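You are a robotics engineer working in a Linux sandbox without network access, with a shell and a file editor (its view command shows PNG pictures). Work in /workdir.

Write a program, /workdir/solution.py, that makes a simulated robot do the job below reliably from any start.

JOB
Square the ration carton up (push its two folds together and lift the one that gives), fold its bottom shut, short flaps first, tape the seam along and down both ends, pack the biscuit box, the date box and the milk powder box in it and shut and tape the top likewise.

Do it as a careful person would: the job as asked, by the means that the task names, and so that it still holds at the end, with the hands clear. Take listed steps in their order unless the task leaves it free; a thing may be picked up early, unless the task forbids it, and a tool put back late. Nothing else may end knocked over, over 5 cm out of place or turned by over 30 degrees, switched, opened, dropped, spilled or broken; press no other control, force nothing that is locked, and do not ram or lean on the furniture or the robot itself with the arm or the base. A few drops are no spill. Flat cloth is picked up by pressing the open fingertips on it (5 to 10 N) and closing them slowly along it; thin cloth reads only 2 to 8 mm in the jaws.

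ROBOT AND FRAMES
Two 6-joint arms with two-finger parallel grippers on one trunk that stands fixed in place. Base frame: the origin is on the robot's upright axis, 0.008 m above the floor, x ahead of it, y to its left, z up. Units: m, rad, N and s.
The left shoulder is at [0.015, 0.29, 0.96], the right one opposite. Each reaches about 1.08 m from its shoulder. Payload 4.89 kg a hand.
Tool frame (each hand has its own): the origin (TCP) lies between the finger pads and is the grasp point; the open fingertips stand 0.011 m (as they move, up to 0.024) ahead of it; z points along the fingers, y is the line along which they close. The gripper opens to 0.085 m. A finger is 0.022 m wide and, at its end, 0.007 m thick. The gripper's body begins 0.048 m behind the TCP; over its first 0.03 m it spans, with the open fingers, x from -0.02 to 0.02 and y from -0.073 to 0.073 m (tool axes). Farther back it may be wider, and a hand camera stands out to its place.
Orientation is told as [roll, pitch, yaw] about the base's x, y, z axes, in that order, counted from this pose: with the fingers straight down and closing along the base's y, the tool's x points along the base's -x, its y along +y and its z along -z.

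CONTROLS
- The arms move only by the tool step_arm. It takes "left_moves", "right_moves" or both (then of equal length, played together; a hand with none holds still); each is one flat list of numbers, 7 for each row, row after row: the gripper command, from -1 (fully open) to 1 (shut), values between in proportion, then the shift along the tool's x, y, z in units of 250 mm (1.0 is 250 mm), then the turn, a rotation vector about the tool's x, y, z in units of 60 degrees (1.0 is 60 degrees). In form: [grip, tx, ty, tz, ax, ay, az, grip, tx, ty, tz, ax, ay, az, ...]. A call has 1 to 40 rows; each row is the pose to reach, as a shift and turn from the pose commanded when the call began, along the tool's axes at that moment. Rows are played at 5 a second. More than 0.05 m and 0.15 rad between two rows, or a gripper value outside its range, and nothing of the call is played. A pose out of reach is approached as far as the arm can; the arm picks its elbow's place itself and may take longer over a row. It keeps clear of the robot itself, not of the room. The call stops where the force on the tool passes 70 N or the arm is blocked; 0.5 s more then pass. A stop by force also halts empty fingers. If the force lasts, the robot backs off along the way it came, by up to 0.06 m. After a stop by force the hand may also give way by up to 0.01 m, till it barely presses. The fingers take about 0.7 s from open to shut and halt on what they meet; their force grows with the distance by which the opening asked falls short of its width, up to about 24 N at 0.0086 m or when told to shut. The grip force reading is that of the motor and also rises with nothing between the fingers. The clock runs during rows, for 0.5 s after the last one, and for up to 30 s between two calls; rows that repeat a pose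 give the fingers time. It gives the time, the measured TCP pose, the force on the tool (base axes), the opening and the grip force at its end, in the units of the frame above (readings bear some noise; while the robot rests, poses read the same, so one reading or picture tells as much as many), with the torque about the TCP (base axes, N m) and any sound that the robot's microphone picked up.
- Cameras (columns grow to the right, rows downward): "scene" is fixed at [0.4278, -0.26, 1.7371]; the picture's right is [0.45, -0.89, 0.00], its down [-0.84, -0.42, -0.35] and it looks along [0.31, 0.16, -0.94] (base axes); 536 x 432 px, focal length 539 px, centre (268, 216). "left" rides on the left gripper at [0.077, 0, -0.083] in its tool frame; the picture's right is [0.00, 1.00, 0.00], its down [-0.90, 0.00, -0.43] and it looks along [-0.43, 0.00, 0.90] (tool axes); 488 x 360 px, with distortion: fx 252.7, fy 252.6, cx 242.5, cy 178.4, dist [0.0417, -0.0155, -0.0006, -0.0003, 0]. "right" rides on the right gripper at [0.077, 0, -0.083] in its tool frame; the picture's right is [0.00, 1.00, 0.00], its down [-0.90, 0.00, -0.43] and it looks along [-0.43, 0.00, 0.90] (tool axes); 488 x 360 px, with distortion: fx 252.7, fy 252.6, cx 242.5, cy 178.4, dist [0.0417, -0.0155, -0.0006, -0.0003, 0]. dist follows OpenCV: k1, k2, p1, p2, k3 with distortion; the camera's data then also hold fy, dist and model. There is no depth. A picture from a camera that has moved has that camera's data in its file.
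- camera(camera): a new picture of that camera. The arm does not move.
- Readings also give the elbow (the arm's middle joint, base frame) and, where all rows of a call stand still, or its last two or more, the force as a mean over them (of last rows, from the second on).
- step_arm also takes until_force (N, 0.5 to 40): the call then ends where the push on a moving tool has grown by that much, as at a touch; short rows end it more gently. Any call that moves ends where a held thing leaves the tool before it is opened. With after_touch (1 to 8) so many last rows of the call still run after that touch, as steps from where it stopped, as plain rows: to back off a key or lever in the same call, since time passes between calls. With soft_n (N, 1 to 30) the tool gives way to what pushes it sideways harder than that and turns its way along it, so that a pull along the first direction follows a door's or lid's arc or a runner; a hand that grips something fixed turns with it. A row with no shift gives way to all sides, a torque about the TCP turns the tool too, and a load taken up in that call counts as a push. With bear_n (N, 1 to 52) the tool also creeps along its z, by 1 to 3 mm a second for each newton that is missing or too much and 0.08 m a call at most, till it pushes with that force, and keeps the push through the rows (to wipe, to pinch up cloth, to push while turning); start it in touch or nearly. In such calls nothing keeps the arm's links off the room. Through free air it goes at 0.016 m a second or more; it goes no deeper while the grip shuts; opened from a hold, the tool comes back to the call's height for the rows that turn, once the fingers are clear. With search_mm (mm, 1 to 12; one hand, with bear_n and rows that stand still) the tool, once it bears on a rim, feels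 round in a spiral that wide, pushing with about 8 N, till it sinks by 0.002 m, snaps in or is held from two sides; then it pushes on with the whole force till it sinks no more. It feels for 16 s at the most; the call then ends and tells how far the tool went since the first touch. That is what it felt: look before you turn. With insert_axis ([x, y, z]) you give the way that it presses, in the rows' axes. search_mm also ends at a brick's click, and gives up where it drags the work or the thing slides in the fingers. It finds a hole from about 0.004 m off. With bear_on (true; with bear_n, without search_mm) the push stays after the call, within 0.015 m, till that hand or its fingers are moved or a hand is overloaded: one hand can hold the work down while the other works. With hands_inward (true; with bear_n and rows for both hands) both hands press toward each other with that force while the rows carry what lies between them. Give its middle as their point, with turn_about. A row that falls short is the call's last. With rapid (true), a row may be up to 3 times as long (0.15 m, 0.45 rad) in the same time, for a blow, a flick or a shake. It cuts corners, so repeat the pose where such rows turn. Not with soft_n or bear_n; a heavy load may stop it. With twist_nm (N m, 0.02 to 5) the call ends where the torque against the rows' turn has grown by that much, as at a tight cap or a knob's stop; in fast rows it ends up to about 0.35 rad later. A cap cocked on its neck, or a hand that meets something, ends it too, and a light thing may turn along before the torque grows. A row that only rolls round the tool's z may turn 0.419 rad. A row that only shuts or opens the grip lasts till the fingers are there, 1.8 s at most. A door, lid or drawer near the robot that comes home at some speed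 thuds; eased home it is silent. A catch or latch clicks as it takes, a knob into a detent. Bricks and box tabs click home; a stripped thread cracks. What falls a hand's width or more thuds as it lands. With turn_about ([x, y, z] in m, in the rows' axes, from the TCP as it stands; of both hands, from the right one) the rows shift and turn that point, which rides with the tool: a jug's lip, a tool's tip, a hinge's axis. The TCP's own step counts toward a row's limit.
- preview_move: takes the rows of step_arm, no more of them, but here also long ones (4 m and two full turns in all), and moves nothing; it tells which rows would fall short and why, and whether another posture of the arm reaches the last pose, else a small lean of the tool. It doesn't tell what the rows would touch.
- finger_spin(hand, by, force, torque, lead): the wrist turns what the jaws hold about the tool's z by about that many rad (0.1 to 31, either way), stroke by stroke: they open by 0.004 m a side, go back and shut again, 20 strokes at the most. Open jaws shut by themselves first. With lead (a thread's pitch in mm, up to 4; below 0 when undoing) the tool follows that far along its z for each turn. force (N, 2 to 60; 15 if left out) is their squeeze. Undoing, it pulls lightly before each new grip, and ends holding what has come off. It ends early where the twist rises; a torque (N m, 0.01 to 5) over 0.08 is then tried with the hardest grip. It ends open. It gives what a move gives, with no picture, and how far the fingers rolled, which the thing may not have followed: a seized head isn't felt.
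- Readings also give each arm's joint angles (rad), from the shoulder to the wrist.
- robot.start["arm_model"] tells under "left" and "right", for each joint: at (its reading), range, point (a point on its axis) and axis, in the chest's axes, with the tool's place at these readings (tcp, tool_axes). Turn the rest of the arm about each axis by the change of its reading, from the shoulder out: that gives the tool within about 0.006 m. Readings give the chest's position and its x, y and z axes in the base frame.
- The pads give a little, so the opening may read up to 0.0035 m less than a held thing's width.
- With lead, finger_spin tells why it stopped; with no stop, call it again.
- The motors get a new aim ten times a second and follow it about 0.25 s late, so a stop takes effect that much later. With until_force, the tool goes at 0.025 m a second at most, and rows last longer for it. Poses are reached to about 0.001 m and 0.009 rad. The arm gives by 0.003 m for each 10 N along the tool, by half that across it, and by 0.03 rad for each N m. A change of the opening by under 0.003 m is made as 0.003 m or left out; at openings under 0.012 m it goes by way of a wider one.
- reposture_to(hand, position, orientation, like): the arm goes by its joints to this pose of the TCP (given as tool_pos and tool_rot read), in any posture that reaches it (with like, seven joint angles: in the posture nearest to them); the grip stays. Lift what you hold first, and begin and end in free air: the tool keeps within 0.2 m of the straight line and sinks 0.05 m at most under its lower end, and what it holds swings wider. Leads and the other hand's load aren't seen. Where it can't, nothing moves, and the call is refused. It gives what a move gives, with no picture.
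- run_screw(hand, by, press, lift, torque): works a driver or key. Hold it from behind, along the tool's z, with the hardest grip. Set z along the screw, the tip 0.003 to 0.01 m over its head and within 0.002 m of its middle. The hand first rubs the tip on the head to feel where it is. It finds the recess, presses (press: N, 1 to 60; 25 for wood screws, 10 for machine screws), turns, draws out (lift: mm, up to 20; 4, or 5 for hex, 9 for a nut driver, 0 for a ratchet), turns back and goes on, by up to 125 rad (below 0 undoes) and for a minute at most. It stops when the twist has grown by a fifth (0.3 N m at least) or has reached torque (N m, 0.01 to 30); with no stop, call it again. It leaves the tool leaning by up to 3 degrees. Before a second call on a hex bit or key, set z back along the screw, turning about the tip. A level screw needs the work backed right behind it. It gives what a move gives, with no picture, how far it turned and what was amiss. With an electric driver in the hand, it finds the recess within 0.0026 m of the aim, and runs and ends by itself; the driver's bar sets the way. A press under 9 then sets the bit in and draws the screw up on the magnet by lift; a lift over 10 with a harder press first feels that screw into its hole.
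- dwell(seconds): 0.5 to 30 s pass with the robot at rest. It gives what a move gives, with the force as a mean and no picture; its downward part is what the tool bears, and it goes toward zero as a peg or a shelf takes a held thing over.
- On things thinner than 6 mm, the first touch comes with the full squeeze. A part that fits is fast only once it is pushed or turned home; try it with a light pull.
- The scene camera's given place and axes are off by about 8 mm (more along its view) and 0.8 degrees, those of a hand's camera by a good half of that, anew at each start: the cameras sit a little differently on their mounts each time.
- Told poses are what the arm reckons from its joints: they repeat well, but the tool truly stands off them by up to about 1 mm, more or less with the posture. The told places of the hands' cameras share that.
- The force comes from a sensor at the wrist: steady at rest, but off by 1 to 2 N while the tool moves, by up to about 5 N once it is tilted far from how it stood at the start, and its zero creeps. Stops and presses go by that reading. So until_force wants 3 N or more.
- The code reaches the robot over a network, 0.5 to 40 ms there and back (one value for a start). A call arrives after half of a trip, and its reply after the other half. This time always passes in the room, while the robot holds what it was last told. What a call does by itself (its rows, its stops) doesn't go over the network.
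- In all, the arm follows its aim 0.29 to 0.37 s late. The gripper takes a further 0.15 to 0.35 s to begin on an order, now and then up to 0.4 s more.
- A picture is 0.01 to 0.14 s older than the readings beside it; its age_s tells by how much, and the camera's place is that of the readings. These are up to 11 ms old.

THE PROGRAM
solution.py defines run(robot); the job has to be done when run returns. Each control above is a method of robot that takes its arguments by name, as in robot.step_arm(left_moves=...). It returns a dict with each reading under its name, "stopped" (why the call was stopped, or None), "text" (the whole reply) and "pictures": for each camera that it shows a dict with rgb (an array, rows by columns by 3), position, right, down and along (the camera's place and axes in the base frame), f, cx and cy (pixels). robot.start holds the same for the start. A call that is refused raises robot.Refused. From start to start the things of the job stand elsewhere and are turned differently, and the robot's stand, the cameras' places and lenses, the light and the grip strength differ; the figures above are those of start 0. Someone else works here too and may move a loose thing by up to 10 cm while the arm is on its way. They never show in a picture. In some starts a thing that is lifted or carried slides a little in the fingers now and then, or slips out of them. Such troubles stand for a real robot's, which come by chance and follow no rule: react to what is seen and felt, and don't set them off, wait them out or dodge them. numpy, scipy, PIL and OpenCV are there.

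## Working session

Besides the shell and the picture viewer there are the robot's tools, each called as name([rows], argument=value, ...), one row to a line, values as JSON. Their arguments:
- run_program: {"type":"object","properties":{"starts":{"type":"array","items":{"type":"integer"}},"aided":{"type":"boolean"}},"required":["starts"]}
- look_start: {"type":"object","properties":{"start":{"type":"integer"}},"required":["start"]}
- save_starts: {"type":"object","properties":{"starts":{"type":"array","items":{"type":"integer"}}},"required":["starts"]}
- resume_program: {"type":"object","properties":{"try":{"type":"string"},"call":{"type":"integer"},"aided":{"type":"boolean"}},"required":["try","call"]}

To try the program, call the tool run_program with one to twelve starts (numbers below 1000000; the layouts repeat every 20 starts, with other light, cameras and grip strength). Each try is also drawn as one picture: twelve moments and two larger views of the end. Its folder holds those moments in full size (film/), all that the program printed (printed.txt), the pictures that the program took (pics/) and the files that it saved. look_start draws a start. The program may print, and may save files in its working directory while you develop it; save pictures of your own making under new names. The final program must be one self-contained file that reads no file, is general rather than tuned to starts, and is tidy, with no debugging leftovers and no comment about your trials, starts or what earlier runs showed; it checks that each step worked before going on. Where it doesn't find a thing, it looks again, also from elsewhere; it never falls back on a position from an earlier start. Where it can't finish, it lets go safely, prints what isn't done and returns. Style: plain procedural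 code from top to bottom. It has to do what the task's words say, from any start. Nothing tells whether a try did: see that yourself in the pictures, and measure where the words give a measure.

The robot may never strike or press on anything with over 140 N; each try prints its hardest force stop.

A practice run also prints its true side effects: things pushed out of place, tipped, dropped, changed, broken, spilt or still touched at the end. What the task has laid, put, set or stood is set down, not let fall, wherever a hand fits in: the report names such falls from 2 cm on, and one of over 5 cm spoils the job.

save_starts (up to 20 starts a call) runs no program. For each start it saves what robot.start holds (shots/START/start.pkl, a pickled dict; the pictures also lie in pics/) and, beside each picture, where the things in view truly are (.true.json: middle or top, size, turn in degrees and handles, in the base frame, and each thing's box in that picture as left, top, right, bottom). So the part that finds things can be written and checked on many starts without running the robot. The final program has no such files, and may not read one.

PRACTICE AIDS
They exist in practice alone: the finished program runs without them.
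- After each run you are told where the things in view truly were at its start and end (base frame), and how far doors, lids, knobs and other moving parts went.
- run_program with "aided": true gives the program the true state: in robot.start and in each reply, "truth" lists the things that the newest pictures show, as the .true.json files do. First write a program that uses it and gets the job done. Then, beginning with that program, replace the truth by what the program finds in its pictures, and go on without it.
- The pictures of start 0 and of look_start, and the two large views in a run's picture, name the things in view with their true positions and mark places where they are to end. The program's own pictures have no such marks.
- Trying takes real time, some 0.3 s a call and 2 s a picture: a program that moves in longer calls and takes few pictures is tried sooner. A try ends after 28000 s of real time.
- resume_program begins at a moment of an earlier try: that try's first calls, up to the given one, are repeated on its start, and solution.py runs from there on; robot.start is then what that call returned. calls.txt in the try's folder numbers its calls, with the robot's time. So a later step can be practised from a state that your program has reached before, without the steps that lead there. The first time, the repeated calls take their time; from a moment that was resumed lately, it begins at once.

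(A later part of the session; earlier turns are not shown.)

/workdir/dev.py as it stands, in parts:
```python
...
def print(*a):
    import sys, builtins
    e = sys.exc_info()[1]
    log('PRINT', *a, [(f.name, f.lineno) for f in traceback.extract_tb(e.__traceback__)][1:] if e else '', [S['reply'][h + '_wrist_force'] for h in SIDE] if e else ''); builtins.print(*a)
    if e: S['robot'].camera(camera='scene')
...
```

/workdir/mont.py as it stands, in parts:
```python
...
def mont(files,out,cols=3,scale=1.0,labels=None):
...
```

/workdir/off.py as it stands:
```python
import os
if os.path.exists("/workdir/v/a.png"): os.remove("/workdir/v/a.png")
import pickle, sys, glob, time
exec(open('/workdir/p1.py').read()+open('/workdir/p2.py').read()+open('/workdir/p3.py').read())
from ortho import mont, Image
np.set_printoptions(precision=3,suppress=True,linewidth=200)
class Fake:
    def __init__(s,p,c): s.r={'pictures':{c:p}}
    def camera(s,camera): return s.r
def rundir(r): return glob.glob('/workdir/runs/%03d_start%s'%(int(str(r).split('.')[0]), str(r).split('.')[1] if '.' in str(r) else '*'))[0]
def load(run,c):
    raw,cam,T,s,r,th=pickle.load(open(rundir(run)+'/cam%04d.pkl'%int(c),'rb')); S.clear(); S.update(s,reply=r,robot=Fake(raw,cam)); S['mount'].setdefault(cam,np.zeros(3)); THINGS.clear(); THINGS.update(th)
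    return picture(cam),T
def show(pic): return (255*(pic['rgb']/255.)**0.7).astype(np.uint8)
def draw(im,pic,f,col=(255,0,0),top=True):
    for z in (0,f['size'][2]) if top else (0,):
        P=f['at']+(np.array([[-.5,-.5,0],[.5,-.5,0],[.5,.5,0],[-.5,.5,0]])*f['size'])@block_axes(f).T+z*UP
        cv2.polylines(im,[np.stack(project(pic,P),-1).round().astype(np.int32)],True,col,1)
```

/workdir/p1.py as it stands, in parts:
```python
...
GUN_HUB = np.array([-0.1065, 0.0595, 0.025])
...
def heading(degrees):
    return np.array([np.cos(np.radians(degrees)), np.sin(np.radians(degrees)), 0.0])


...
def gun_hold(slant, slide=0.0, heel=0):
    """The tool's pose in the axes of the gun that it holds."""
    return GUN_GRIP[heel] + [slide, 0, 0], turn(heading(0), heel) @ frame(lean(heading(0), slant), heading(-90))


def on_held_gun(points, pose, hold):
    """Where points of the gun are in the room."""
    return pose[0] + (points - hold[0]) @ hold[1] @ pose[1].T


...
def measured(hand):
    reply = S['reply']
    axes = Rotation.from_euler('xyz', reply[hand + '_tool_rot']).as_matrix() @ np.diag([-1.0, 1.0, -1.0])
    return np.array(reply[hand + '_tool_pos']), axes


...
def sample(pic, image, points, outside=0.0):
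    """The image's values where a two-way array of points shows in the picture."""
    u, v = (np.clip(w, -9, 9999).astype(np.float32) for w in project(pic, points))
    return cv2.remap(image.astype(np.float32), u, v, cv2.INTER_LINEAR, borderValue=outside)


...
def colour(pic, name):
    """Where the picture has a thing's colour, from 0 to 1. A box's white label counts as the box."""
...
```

```bash
cd /workdir; for d in $(ls -d runs/0[3-5]*); do [ -f $d/log.txt ] && awk -v d=${d#runs/} '/=== step/{s=$4" "$5} /PRINT Trying/{m=$0; sub(/.*since /,"",m); sub(/ \[.*/,"",m); k=s": "m; if(!(k in c)){o[n++]=k} c[k]++} END{printf "%s last=%s ",d,s; for(i=0;i<n;i++) printf "| %s x%d ",o[i],c[o[i]]; print ""}' $d/log.txt; done | grep -v "^05[3-5]" | sed 's/the //g; s/out of fingers//g' | cut -c1-230 | tail -75
```

```text
030_start16 last= 
031_start16 last= 
032_start16 last= 
033_start16 last= 
034_start16 last= 
035_start16 last= 
036_start16 last= 
037_start16 last=1 make_room 
038_start16 last=2 square_up 
039_start16 last=5 stand_bottom_up 
040_start16 last=16 go_home 
041_start0 last= 
041_start11 last= 
041_start13 last= 
041_start5 last= 
042_start0 last=4 set_creases | 3 push_folds_together: biscuit box slipped  x1 | 4 set_creases: carton's walls do not stay upright x1 
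042_start11 last=0 survey | 0 survey: there is no bare spot to feel table at x3 
042_start13 last=3 push_folds_together | 3 push_folds_together: there is no room to set date box aside x15 
042_start5 last=11 pack | 11 pack: biscuit box slipped  x1 | 11 pack: biscuit box cannot be made out from above x2 
043_start0 last=18 tape_seam | 16 pack: milk powder box slipped  x1 | 18 tape_seam: tape does not take x1 | 18 tape_seam: a hand did not find surface that it was to press on x2 
043_start11 last=10 tape_seam | 10 tape_seam: tape does not take x2 | 10 tape_seam: a hand did not find surface that it was to press on x1 
043_start13 last=6 push_folds_together | 6 push_folds_together: fold did not rise x1 | 6 push_folds_together: carton has been moved x2 
043_start7 last=6 push_folds_together | 6 push_folds_together: fold did not rise x1 | 6 push_folds_together: carton has been moved x2 
044_start11 last=9 tape_seam | 9 tape_seam: tape does not take x3 
044_start13 last=6 square_up | 6 square_up: a hand did not find surface that it was to press on x1 
044_start7 last=9 tape_seam | 9 tape_seam: a pose was out of reach x3 
046_start7 last=9 tape_seam | 9 tape_seam: tape does not take x3 
047_start7 last=9 tape_seam 
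048_start11 last=17 tape_seam 
049_start7 last=15 pack | 9 tape_seam: tape does not take x2 | 9 tape_seam: tape gun slipped  x1 | 13 pack: biscuit box slipped  x1 | 15 pack: milk powder box slipped  x1 | 15 pack: milk powder box is beyond left hand x2 
050_start1 last=8 shut_flaps | 6 square_up: there is no room to set date box aside x1 | 8 shut_flaps: stopped in row 13 (left hand): arm was blocked; commanded pose is now measured one x2 | 8 shut_flaps: stopped in row 12 (left ha
050_start2 last=17 tape_seam | 14 pack: date box slipped  x1 
050_start3 last=17 tape_seam 
050_start4 last=17 tape_seam 
050_start6 last=17 tape_seam | 6 square_up: carton has been moved x4 
050_start8 last=8 shut_flaps | 6 square_up: fingers missed milk powder box x1 | 8 shut_flaps: stopped in row 16 (left hand): arm was blocked; commanded pose is now measured one x4 
052_start10 last=9 tape_seam | 9 tape_seam: tape gun slipped  x1 | 9 tape_seam: tape gun seems to have been moved x1 | 9 tape_seam: fingers met something on their way x2 
052_start12 last=9 tape_seam | 6 square_up: fingers met something on their way x1 | 9 tape_seam: tape gun slipped  x1 | 9 tape_seam: tape gun cannot be made out from above x3 
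052_start13 last=17 tape_seam | 6 square_up: date box seems to have been moved x1 | 17 tape_seam: tape gun slipped  x1 
052_start14 last=17 tape_seam | 14 pack: date box slipped  x1 
052_start15 last=17 tape_seam 
052_start9 last=17 tape_seam | 17 tape_seam: tape gun slipped  x1 | 17 tape_seam: tape gun cannot be made out from above x3 
056_start20 last=9 tape_seam | 6 square_up: date box slipped  x1 | 9 tape_seam: tape gun slipped  x2 | 9 tape_seam: fingers missed tape gun x3 | 9 tape_seam: tape gun is out of reach x2 
056_start21 last=19 put_gun_back | 6 square_up: there is no room to set date box aside x1 
056_start25 last=7 tip_carton | 6 square_up: carton's walls do not stay upright x3 | 7 tip_carton: a hand did not find surface that it was to press on x1 | 7 tip_carton: a pose was out of reach x6 
056_start27 last=18 tape_seam | 6 square_up: fingers missed biscuit box x1 | 9 tape_seam: tape does not take x2 | 18 tape_seam: tape does not take x7 
056_start28 last=19 put_gun_back 
056_start37 last=9 tape_seam | 6 square_up: milk powder box slipped  x1 | 9 tape_seam: tape gun slipped  x1 | 9 tape_seam: tape gun is out of reach x6 
056_start38 last=19 put_gun_back | 19 put_gun_back: tape gun does not come to lie at its place x7 
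056_start39 last=19 put_gun_back | 14 pack: biscuit box slipped  x2 | 15 pack: date box slipped  x1 
057_start25 last=6 square_up 
```

```bash
cd /workdir; for d in runs/049_start7 runs/052_start{9,10,12,13} runs/056_start{20,37}; do echo "## $d"; grep -B4 -A0 "PRINT.*gun slipped" $d/log.txt | cut -c1-210; done; echo; sed -n '/step 9/,$p' runs/056_start37/log.txt | grep -v "rip" | cut -c1-170 | head -16;  sed -n '/step 9/,$p' runs/056_start20/log.txt | grep -v "heard: rip" | grep see | cut -c1-170 | head -30
```

```text
## runs/049_start7
 270 see tape gun [ 0.489 -0.474] -7 h0.058 fit 0.80 ERR [2. 0.] mm 0.9 deg 
 273 see tape gun [ 0.488 -0.475] -7 h0.058 fit 0.83 ERR [ 1. -1.] mm 0.9 deg 
 276 grip {'right': 0.0} [(0.0221, 36.2)]
 278 STOP stopped in row 7 (right hand): the held thing left the tool; the commanded pose is now the measured one
 278 PRINT Trying again, since the tape gun slipped out of the fingers [('tape_seam', 1250), ('go', 372), ('play', 274)] [[-1.6, 0.0, 5.8], [-0.6, -0.5, 0.8]]
## runs/052_start9
 599 taped (0.124, -0.03) (0.124, -0.053) 55 48 hold 46 0.002 calls 11
 600    ['heard: snap'] [-2.4, 0.7, -4.8]
 603 STOP stopped in row 14 (right hand): the held thing left the tool; the commanded pose is now the measured one
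 603    ['heard: thud'] [-0.1, -0.4, 2.9]
 603 PRINT Trying again, since the tape gun slipped out of the fingers [('tape_seam', 1295), ('put_gun_back', 1017), ('go', 374), ('play', 275)] [[0.3, -2.1, 1.7], [-0.1, -0.4, 2.9]]
## runs/052_start10
 331 taped (0.124, -0.03) (0.124, -0.053) 55 48 hold 47 0.000 calls 10
 332    ['heard: snap'] [-0.1, 1.7, -5.3]
 334 STOP stopped in row 34 (right hand): the held thing left the tool; the commanded pose is now the measured one
 334    ['heard: thud'] [0.3, 2.2, -0.5]
 334 PRINT Trying again, since the tape gun slipped out of the fingers [('tape_seam', 1295), ('put_gun_back', 1017), ('go', 374), ('play', 275)] [[1.4, -0.3, -0.4], [0.3, 2.2, -0.5]]
## runs/052_start12
 232 see tape gun [ 0.596 -0.679] 23 h0.058 fit 0.57 ERR [3. 1.] mm 0.4 deg 
 235 grip {'right': 0.0} [(0.0226, 19.4)]
 237 STOP stopped in row 9 (right hand): the held thing left the tool; the commanded pose is now the measured one
 237    ['heard: thud'] [1.7, 0.0, 1.0]
 237 PRINT Trying again, since the tape gun slipped out of the fingers [('tape_seam', 1272), ('go', 374), ('play', 275)] [[-2.2, -0.1, 7.8], [1.7, 0.0, 1.0]]
## runs/052_start13
 489 see tape gun [ 0.414 -0.657] 23 h0.058 fit 0.83 ERR [3. 1.] mm 1.2 deg 
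 491 see tape gun [ 0.414 -0.658] 23 h0.058 fit 0.58 ERR [2. 0.] mm 0.8 deg 
 494 grip {'right': 0.0} [(0.0221, 27.5)]
 495 STOP stopped in row 6 (right hand): the held thing left the tool; the commanded pose is now the measured one
 495 PRINT Trying again, since the tape gun slipped out of the fingers [('tape_seam', 1267), ('pick_gun', 1011), ('nudge', 293), ('move', 288), ('play', 275)] [[-1.3, 2.0, 6.0], [1.7, 0.9, -0.2]]
## runs/056_start20
 253 see tape gun [ 1.009 -0.502] heel0 52 h0.058 fit 0.84  tilt None
 257 see tape gun [ 1.01  -0.501] heel0 52 h0.058 fit 0.58  tilt None
 260 grip {'right': 0.0} [(0.0219, 37.0)]
 261 STOP stopped in row 6 (right hand): the held thing left the tool; the commanded pose is now the measured one
 261 PRINT Trying again, since the tape gun slipped out of the fingers [('tape_seam', 1327), ('pick_gun', 1052), ('nudge', 298), ('move', 293), ('play', 280)] [[-4.3, 1.8, 7.7], [0.3, 1.2, -0.7]]
--
 271 see tape gun [ 1.007 -0.507] heel0 52 h0.058 fit 0.56  tilt None
 274 grip {'right': 0.0} [(0.0228, 37.0)]
 276 STOP stopped in row 35 (right hand): the held thing left the tool; the commanded pose is now the measured one
 276    ['heard: thud'] [0.2, 0.8, 0.2]
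 276 PRINT Trying again, since the tape gun slipped out of the fingers [('tape_seam', 1332), ('go', 379), ('play', 280)] [[-2.7, 1.5, 7.0], [0.2, 0.8, 0.2]]
## runs/056_start37
 272 press right 5.5/6 went 2.6 calls 5 [ 0.737 -0.089  1.054]
 298 press right 4.4/6 went 24.4 calls 25 [ 0.716 -0.077  1.066]
 299 STOP stopped in row 3 (right hand): the held thing left the tool; the commanded pose is now the measured one
 299    ['heard: thud'] [-0.3, -0.7, 1.1]
 299 PRINT Trying again, since the tape gun slipped out of the fingers [('tape_seam', 1336), ('lay_tape', 1507), ('lay_tape', 1313), ('nudge', 298), ('move', 293), ('play', 280)] [[-1.5, 1.4, 7.0], [-0.3, -0.7,

 220 === step 9 tape_seam t=589
 223 see tape gun [ 0.47  -0.662] heel0 20 h0.058 fit 0.83  tilt None
 225 see tape gun [ 0.47  -0.663] heel0 20 h0.058 fit 0.57  tilt None
 233 press left 22.9/24 went 0.0 calls 0 [0.484 0.056 0.959]
 259 press right 5.7/6 went 32.5 calls 25 [ 0.743 -0.092  1.031]
 266 press right 5.4/6 went 3.2 calls 6 [ 0.74  -0.091  1.043]
 272 press right 5.5/6 went 2.6 calls 5 [ 0.737 -0.089  1.054]
 298 press right 4.4/6 went 24.4 calls 25 [ 0.716 -0.077  1.066]
 299 STOP stopped in row 3 (right hand): the held thing left the tool; the commanded pose is now the measured one
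 299    ['heard: thud'] [-0.3, -0.7, 1.1]
 299 PRINT Trying again, since the tape gun slipped out of the fingers [('tape_seam', 1336), ('lay_tape', 1507), ('lay_tape', 1313), ('nudge', 298), ('move', 293), ('play
 304 see tape gun None  tilt None
 306 see tape gun None  tilt None
 308 see tape gun [ 0.791 -0.188] heel0 51 h0.058 fit 0.83  tilt None
 310 see tape gun [ 0.794 -0.195] heel0 50 h0.058 fit 0.83  tilt None
 310 PRINT Trying again, since the tape gun is out of reach [('tape_seam', 1327), ('put_gun_back', 1082), ('pick_gun', 1041), ('plan_gun_grasp', 1036)] [[-1.0, 0.7, 7.7],
 253 see tape gun [ 1.009 -0.502] heel0 52 h0.058 fit 0.84  tilt None
 257 see tape gun [ 1.01  -0.501] heel0 52 h0.058 fit 0.58  tilt None
 267 see tape gun [ 1.008 -0.506] heel0 53 h0.058 fit 0.84  tilt None
 271 see tape gun [ 1.007 -0.507] heel0 52 h0.058 fit 0.56  tilt None
 281 see tape gun None  tilt None
 283 see tape gun None  tilt None
 285 see tape gun [ 0.991 -0.147] heel0 127 h0.058 fit 0.81  tilt None
 288 see tape gun [ 0.982 -0.137] heel0 129 h0.058 fit 0.74  tilt None
 290 see tape gun [ 0.984 -0.14 ] heel0 130 h0.058 fit 0.64  tilt None
 301 see tape gun [ 0.991 -0.126] heel0 119 h0.058 fit 0.75  tilt None
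 303 see tape gun [ 0.994 -0.132] heel0 120 h0.058 fit 0.60  tilt None
 314 see tape gun [ 0.996 -0.123] heel0 120 h0.058 fit 0.74  tilt None
 316 see tape gun [ 0.999 -0.126] heel0 120 h0.058 fit 0.59  tilt None
 327 see tape gun [ 1.001 -0.12 ] heel0 121 h0.058 fit 0.78  tilt None
 333 see tape gun [ 1.001 -0.119] heel0 121 h0.058 fit 0.75  tilt None
 339 see tape gun [ 1.002 -0.12 ] heel0 122 h0.058 fit 0.73  tilt None
```

```bash
cd /workdir; cat > t.py <<'E'
from off import *
def sh(pic):
    mask = cv2.GaussianBlur(colour(pic, 'tape gun').astype(np.float32), (0, 0), 2)
    rings = GUN_HUB + np.multiply.outer([0.0337, 0.0367], [heading(angle) for angle in range(0, 360, 6)])
    rings = np.concatenate([rings + [0, aside, 0] for aside in np.arange(-8, 9) / 1000])
    pose = measured('right')
    def fit(h):
        covers = sample(pic, mask, on_held_gun(rings, pose, gun_hold(*h)), 0.5).mean(1)
        return (covers[::2]-covers[1::2]).max()
    R=sorted([(fit(h),h) for h in itertools.product(range(10, 100), np.arange(-30, 31, 2) / 1000)],reverse=True)
    near=[h for f,h in R if f>0.9*R[0][0]]
    return '%.2f'%R[0][0],R[0][1][0],float(R[0][1][1]),'range',np.min(near,0),np.max(near,0)
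ims=[];names=[]
for r in ('56.20','56.21','56.27','56.28','56.37','56.38','56.39','52.9','52.13','52.14','52.15'):
    for f in sorted(glob.glob(rundir(r)+'/cam*.pkl')):
        c=int(f[-8:-4]); raw,cam,T,s,rep,th=pickle.load(open(f,'rb'))
        if cam=='right' and s['load']['right']=='tape gun':
            if r=='56.27' and c>720: continue
            pic,T=load(r,c); t=time.time(); print(r,c,s.get('gun grasp'),rep['right_grip_width'],rep['right_gripper_force'],*sh(pic),'%.1fs'%(time.time()-t))
            if (r in('56.37','56.21','56.27')) and not any(n.startswith(r) for n in names): ims.append(Image.fromarray(show(pic))); names.append('%s:%d'%(r,c))
mont(ims,'v/a.png',3,0.8,names)
E
time python3 t.py
```

```text
56.21 255 (0, 40, 0) 0.0219 34.5 0.72 40 0.004 range [40.     0.002] [41.     0.004] 0.5s
56.21 514 (0, 40, 0) 0.0219 33.5 0.66 38 0.004 range [38.     0.002] [39.     0.004] 0.5s
56.27 224 (0, 20, 0) 0.022 44.5 0.49 16 0.0 range [15.  0.] [17.  0.] 0.5s
56.27 246 (0, 20, 0) 0.022 44.3 0.48 16 0.0 range [15.  0.] [17.  0.] 0.5s
56.27 267 (0, 20, 0) 0.0224 44.2 0.47 16 0.0 range [15.  0.] [17.  0.] 0.5s
56.27 286 (0, 20, 0) 0.0224 43.8 0.47 16 0.0 range [15.  0.] [19.     0.002] 0.5s
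56.27 308 (0, 20, 0) 0.022 43.9 0.46 29 -0.006 range [27.    -0.006] [30.    -0.006] 0.5s
56.27 333 (0, 20, 0) 0.022 43.2 0.48 28 -0.006 range [27.    -0.006] [31.    -0.006] 0.5s
56.27 352 (0, 20, 0) 0.022 43.8 0.48 28 -0.006 range [27.    -0.006] [31.    -0.006] 0.5s
56.27 372 (0, 20, 0) 0.0224 43.7 0.47 28 -0.006 range [27.    -0.006] [31.    -0.006] 0.5s
56.27 409 (0, 16, 0) 0.022 44.2 0.42 10 0.0 range [10.  0.] [10.  0.] 0.5s
56.27 431 (0, 16, 0) 0.022 43.8 0.39 11 0.002 range [10.  0.] [12.     0.002] 0.5s
56.27 716 (0, 16, 0) 0.022 43.7 0.46 13 -0.002 range [10.    -0.004] [13.    -0.002] 0.5s
56.28 223 (0, 48, 0) 0.022 21.8 0.76 48 -0.004 range [48.    -0.004] [48.    -0.004] 0.5s
56.28 511 (0, 48, 0) 0.022 22.3 0.77 48 -0.002 range [48.    -0.002] [48.    -0.002] 0.5s
56.37 233 (0, 48, 0) 0.0221 39.0 0.37 72 0.022 range [71.    0.02] [73.     0.024] 0.5s
56.38 226 (0, 36, 4) 0.0221 23.8 0.58 39 0.0 range [38.  0.] [40.     0.002] 0.5s
56.38 499 (0, 40, 8) 0.0221 23.9 0.66 43 0.002 range [42.     0.002] [43.     0.002] 0.5s
56.39 242 (0, 48, 0) 0.022 22.0 0.62 43 0.002 range [42.     0.002] [43.     0.002] 0.5s
56.39 551 (0, 48, 0) 0.022 21.1 0.61 44 0.004 range [42.     0.004] [44.     0.006] 0.5s
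52.9 228 None 0.022 36.6 0.75 46 0.002 range [46.     0.002] [47.     0.002] 0.5s
52.9 505 None 0.022 36.7 0.77 46 0.002 range [46.     0.002] [47.     0.002] 0.5s
52.13 233 None 0.0221 28.0 0.80 46 0.004 range [46.     0.004] [46.     0.004] 0.5s
52.13 509 None 0.0221 28.6 0.75 51 0.006 range [50.     0.004] [51.     0.006] 0.5s
52.14 220 None 0.0228 31.4 0.73 47 0.002 range [46.     0.002] [48.     0.004] 0.5s
52.14 522 None 0.0228 31.5 0.78 47 0.002 range [47.     0.002] [47.     0.002] 0.5s
52.15 221 None 0.0224 41.1 0.74 47 0.0 range [46.  0.] [47.  0.] 0.5s
52.15 496 None 0.022 41.8 0.78 47 0.0 range [46.  0.] [47.  0.] 0.5s
real	0m17.148s
user	0m15.674s
sys	0m0.416s
```

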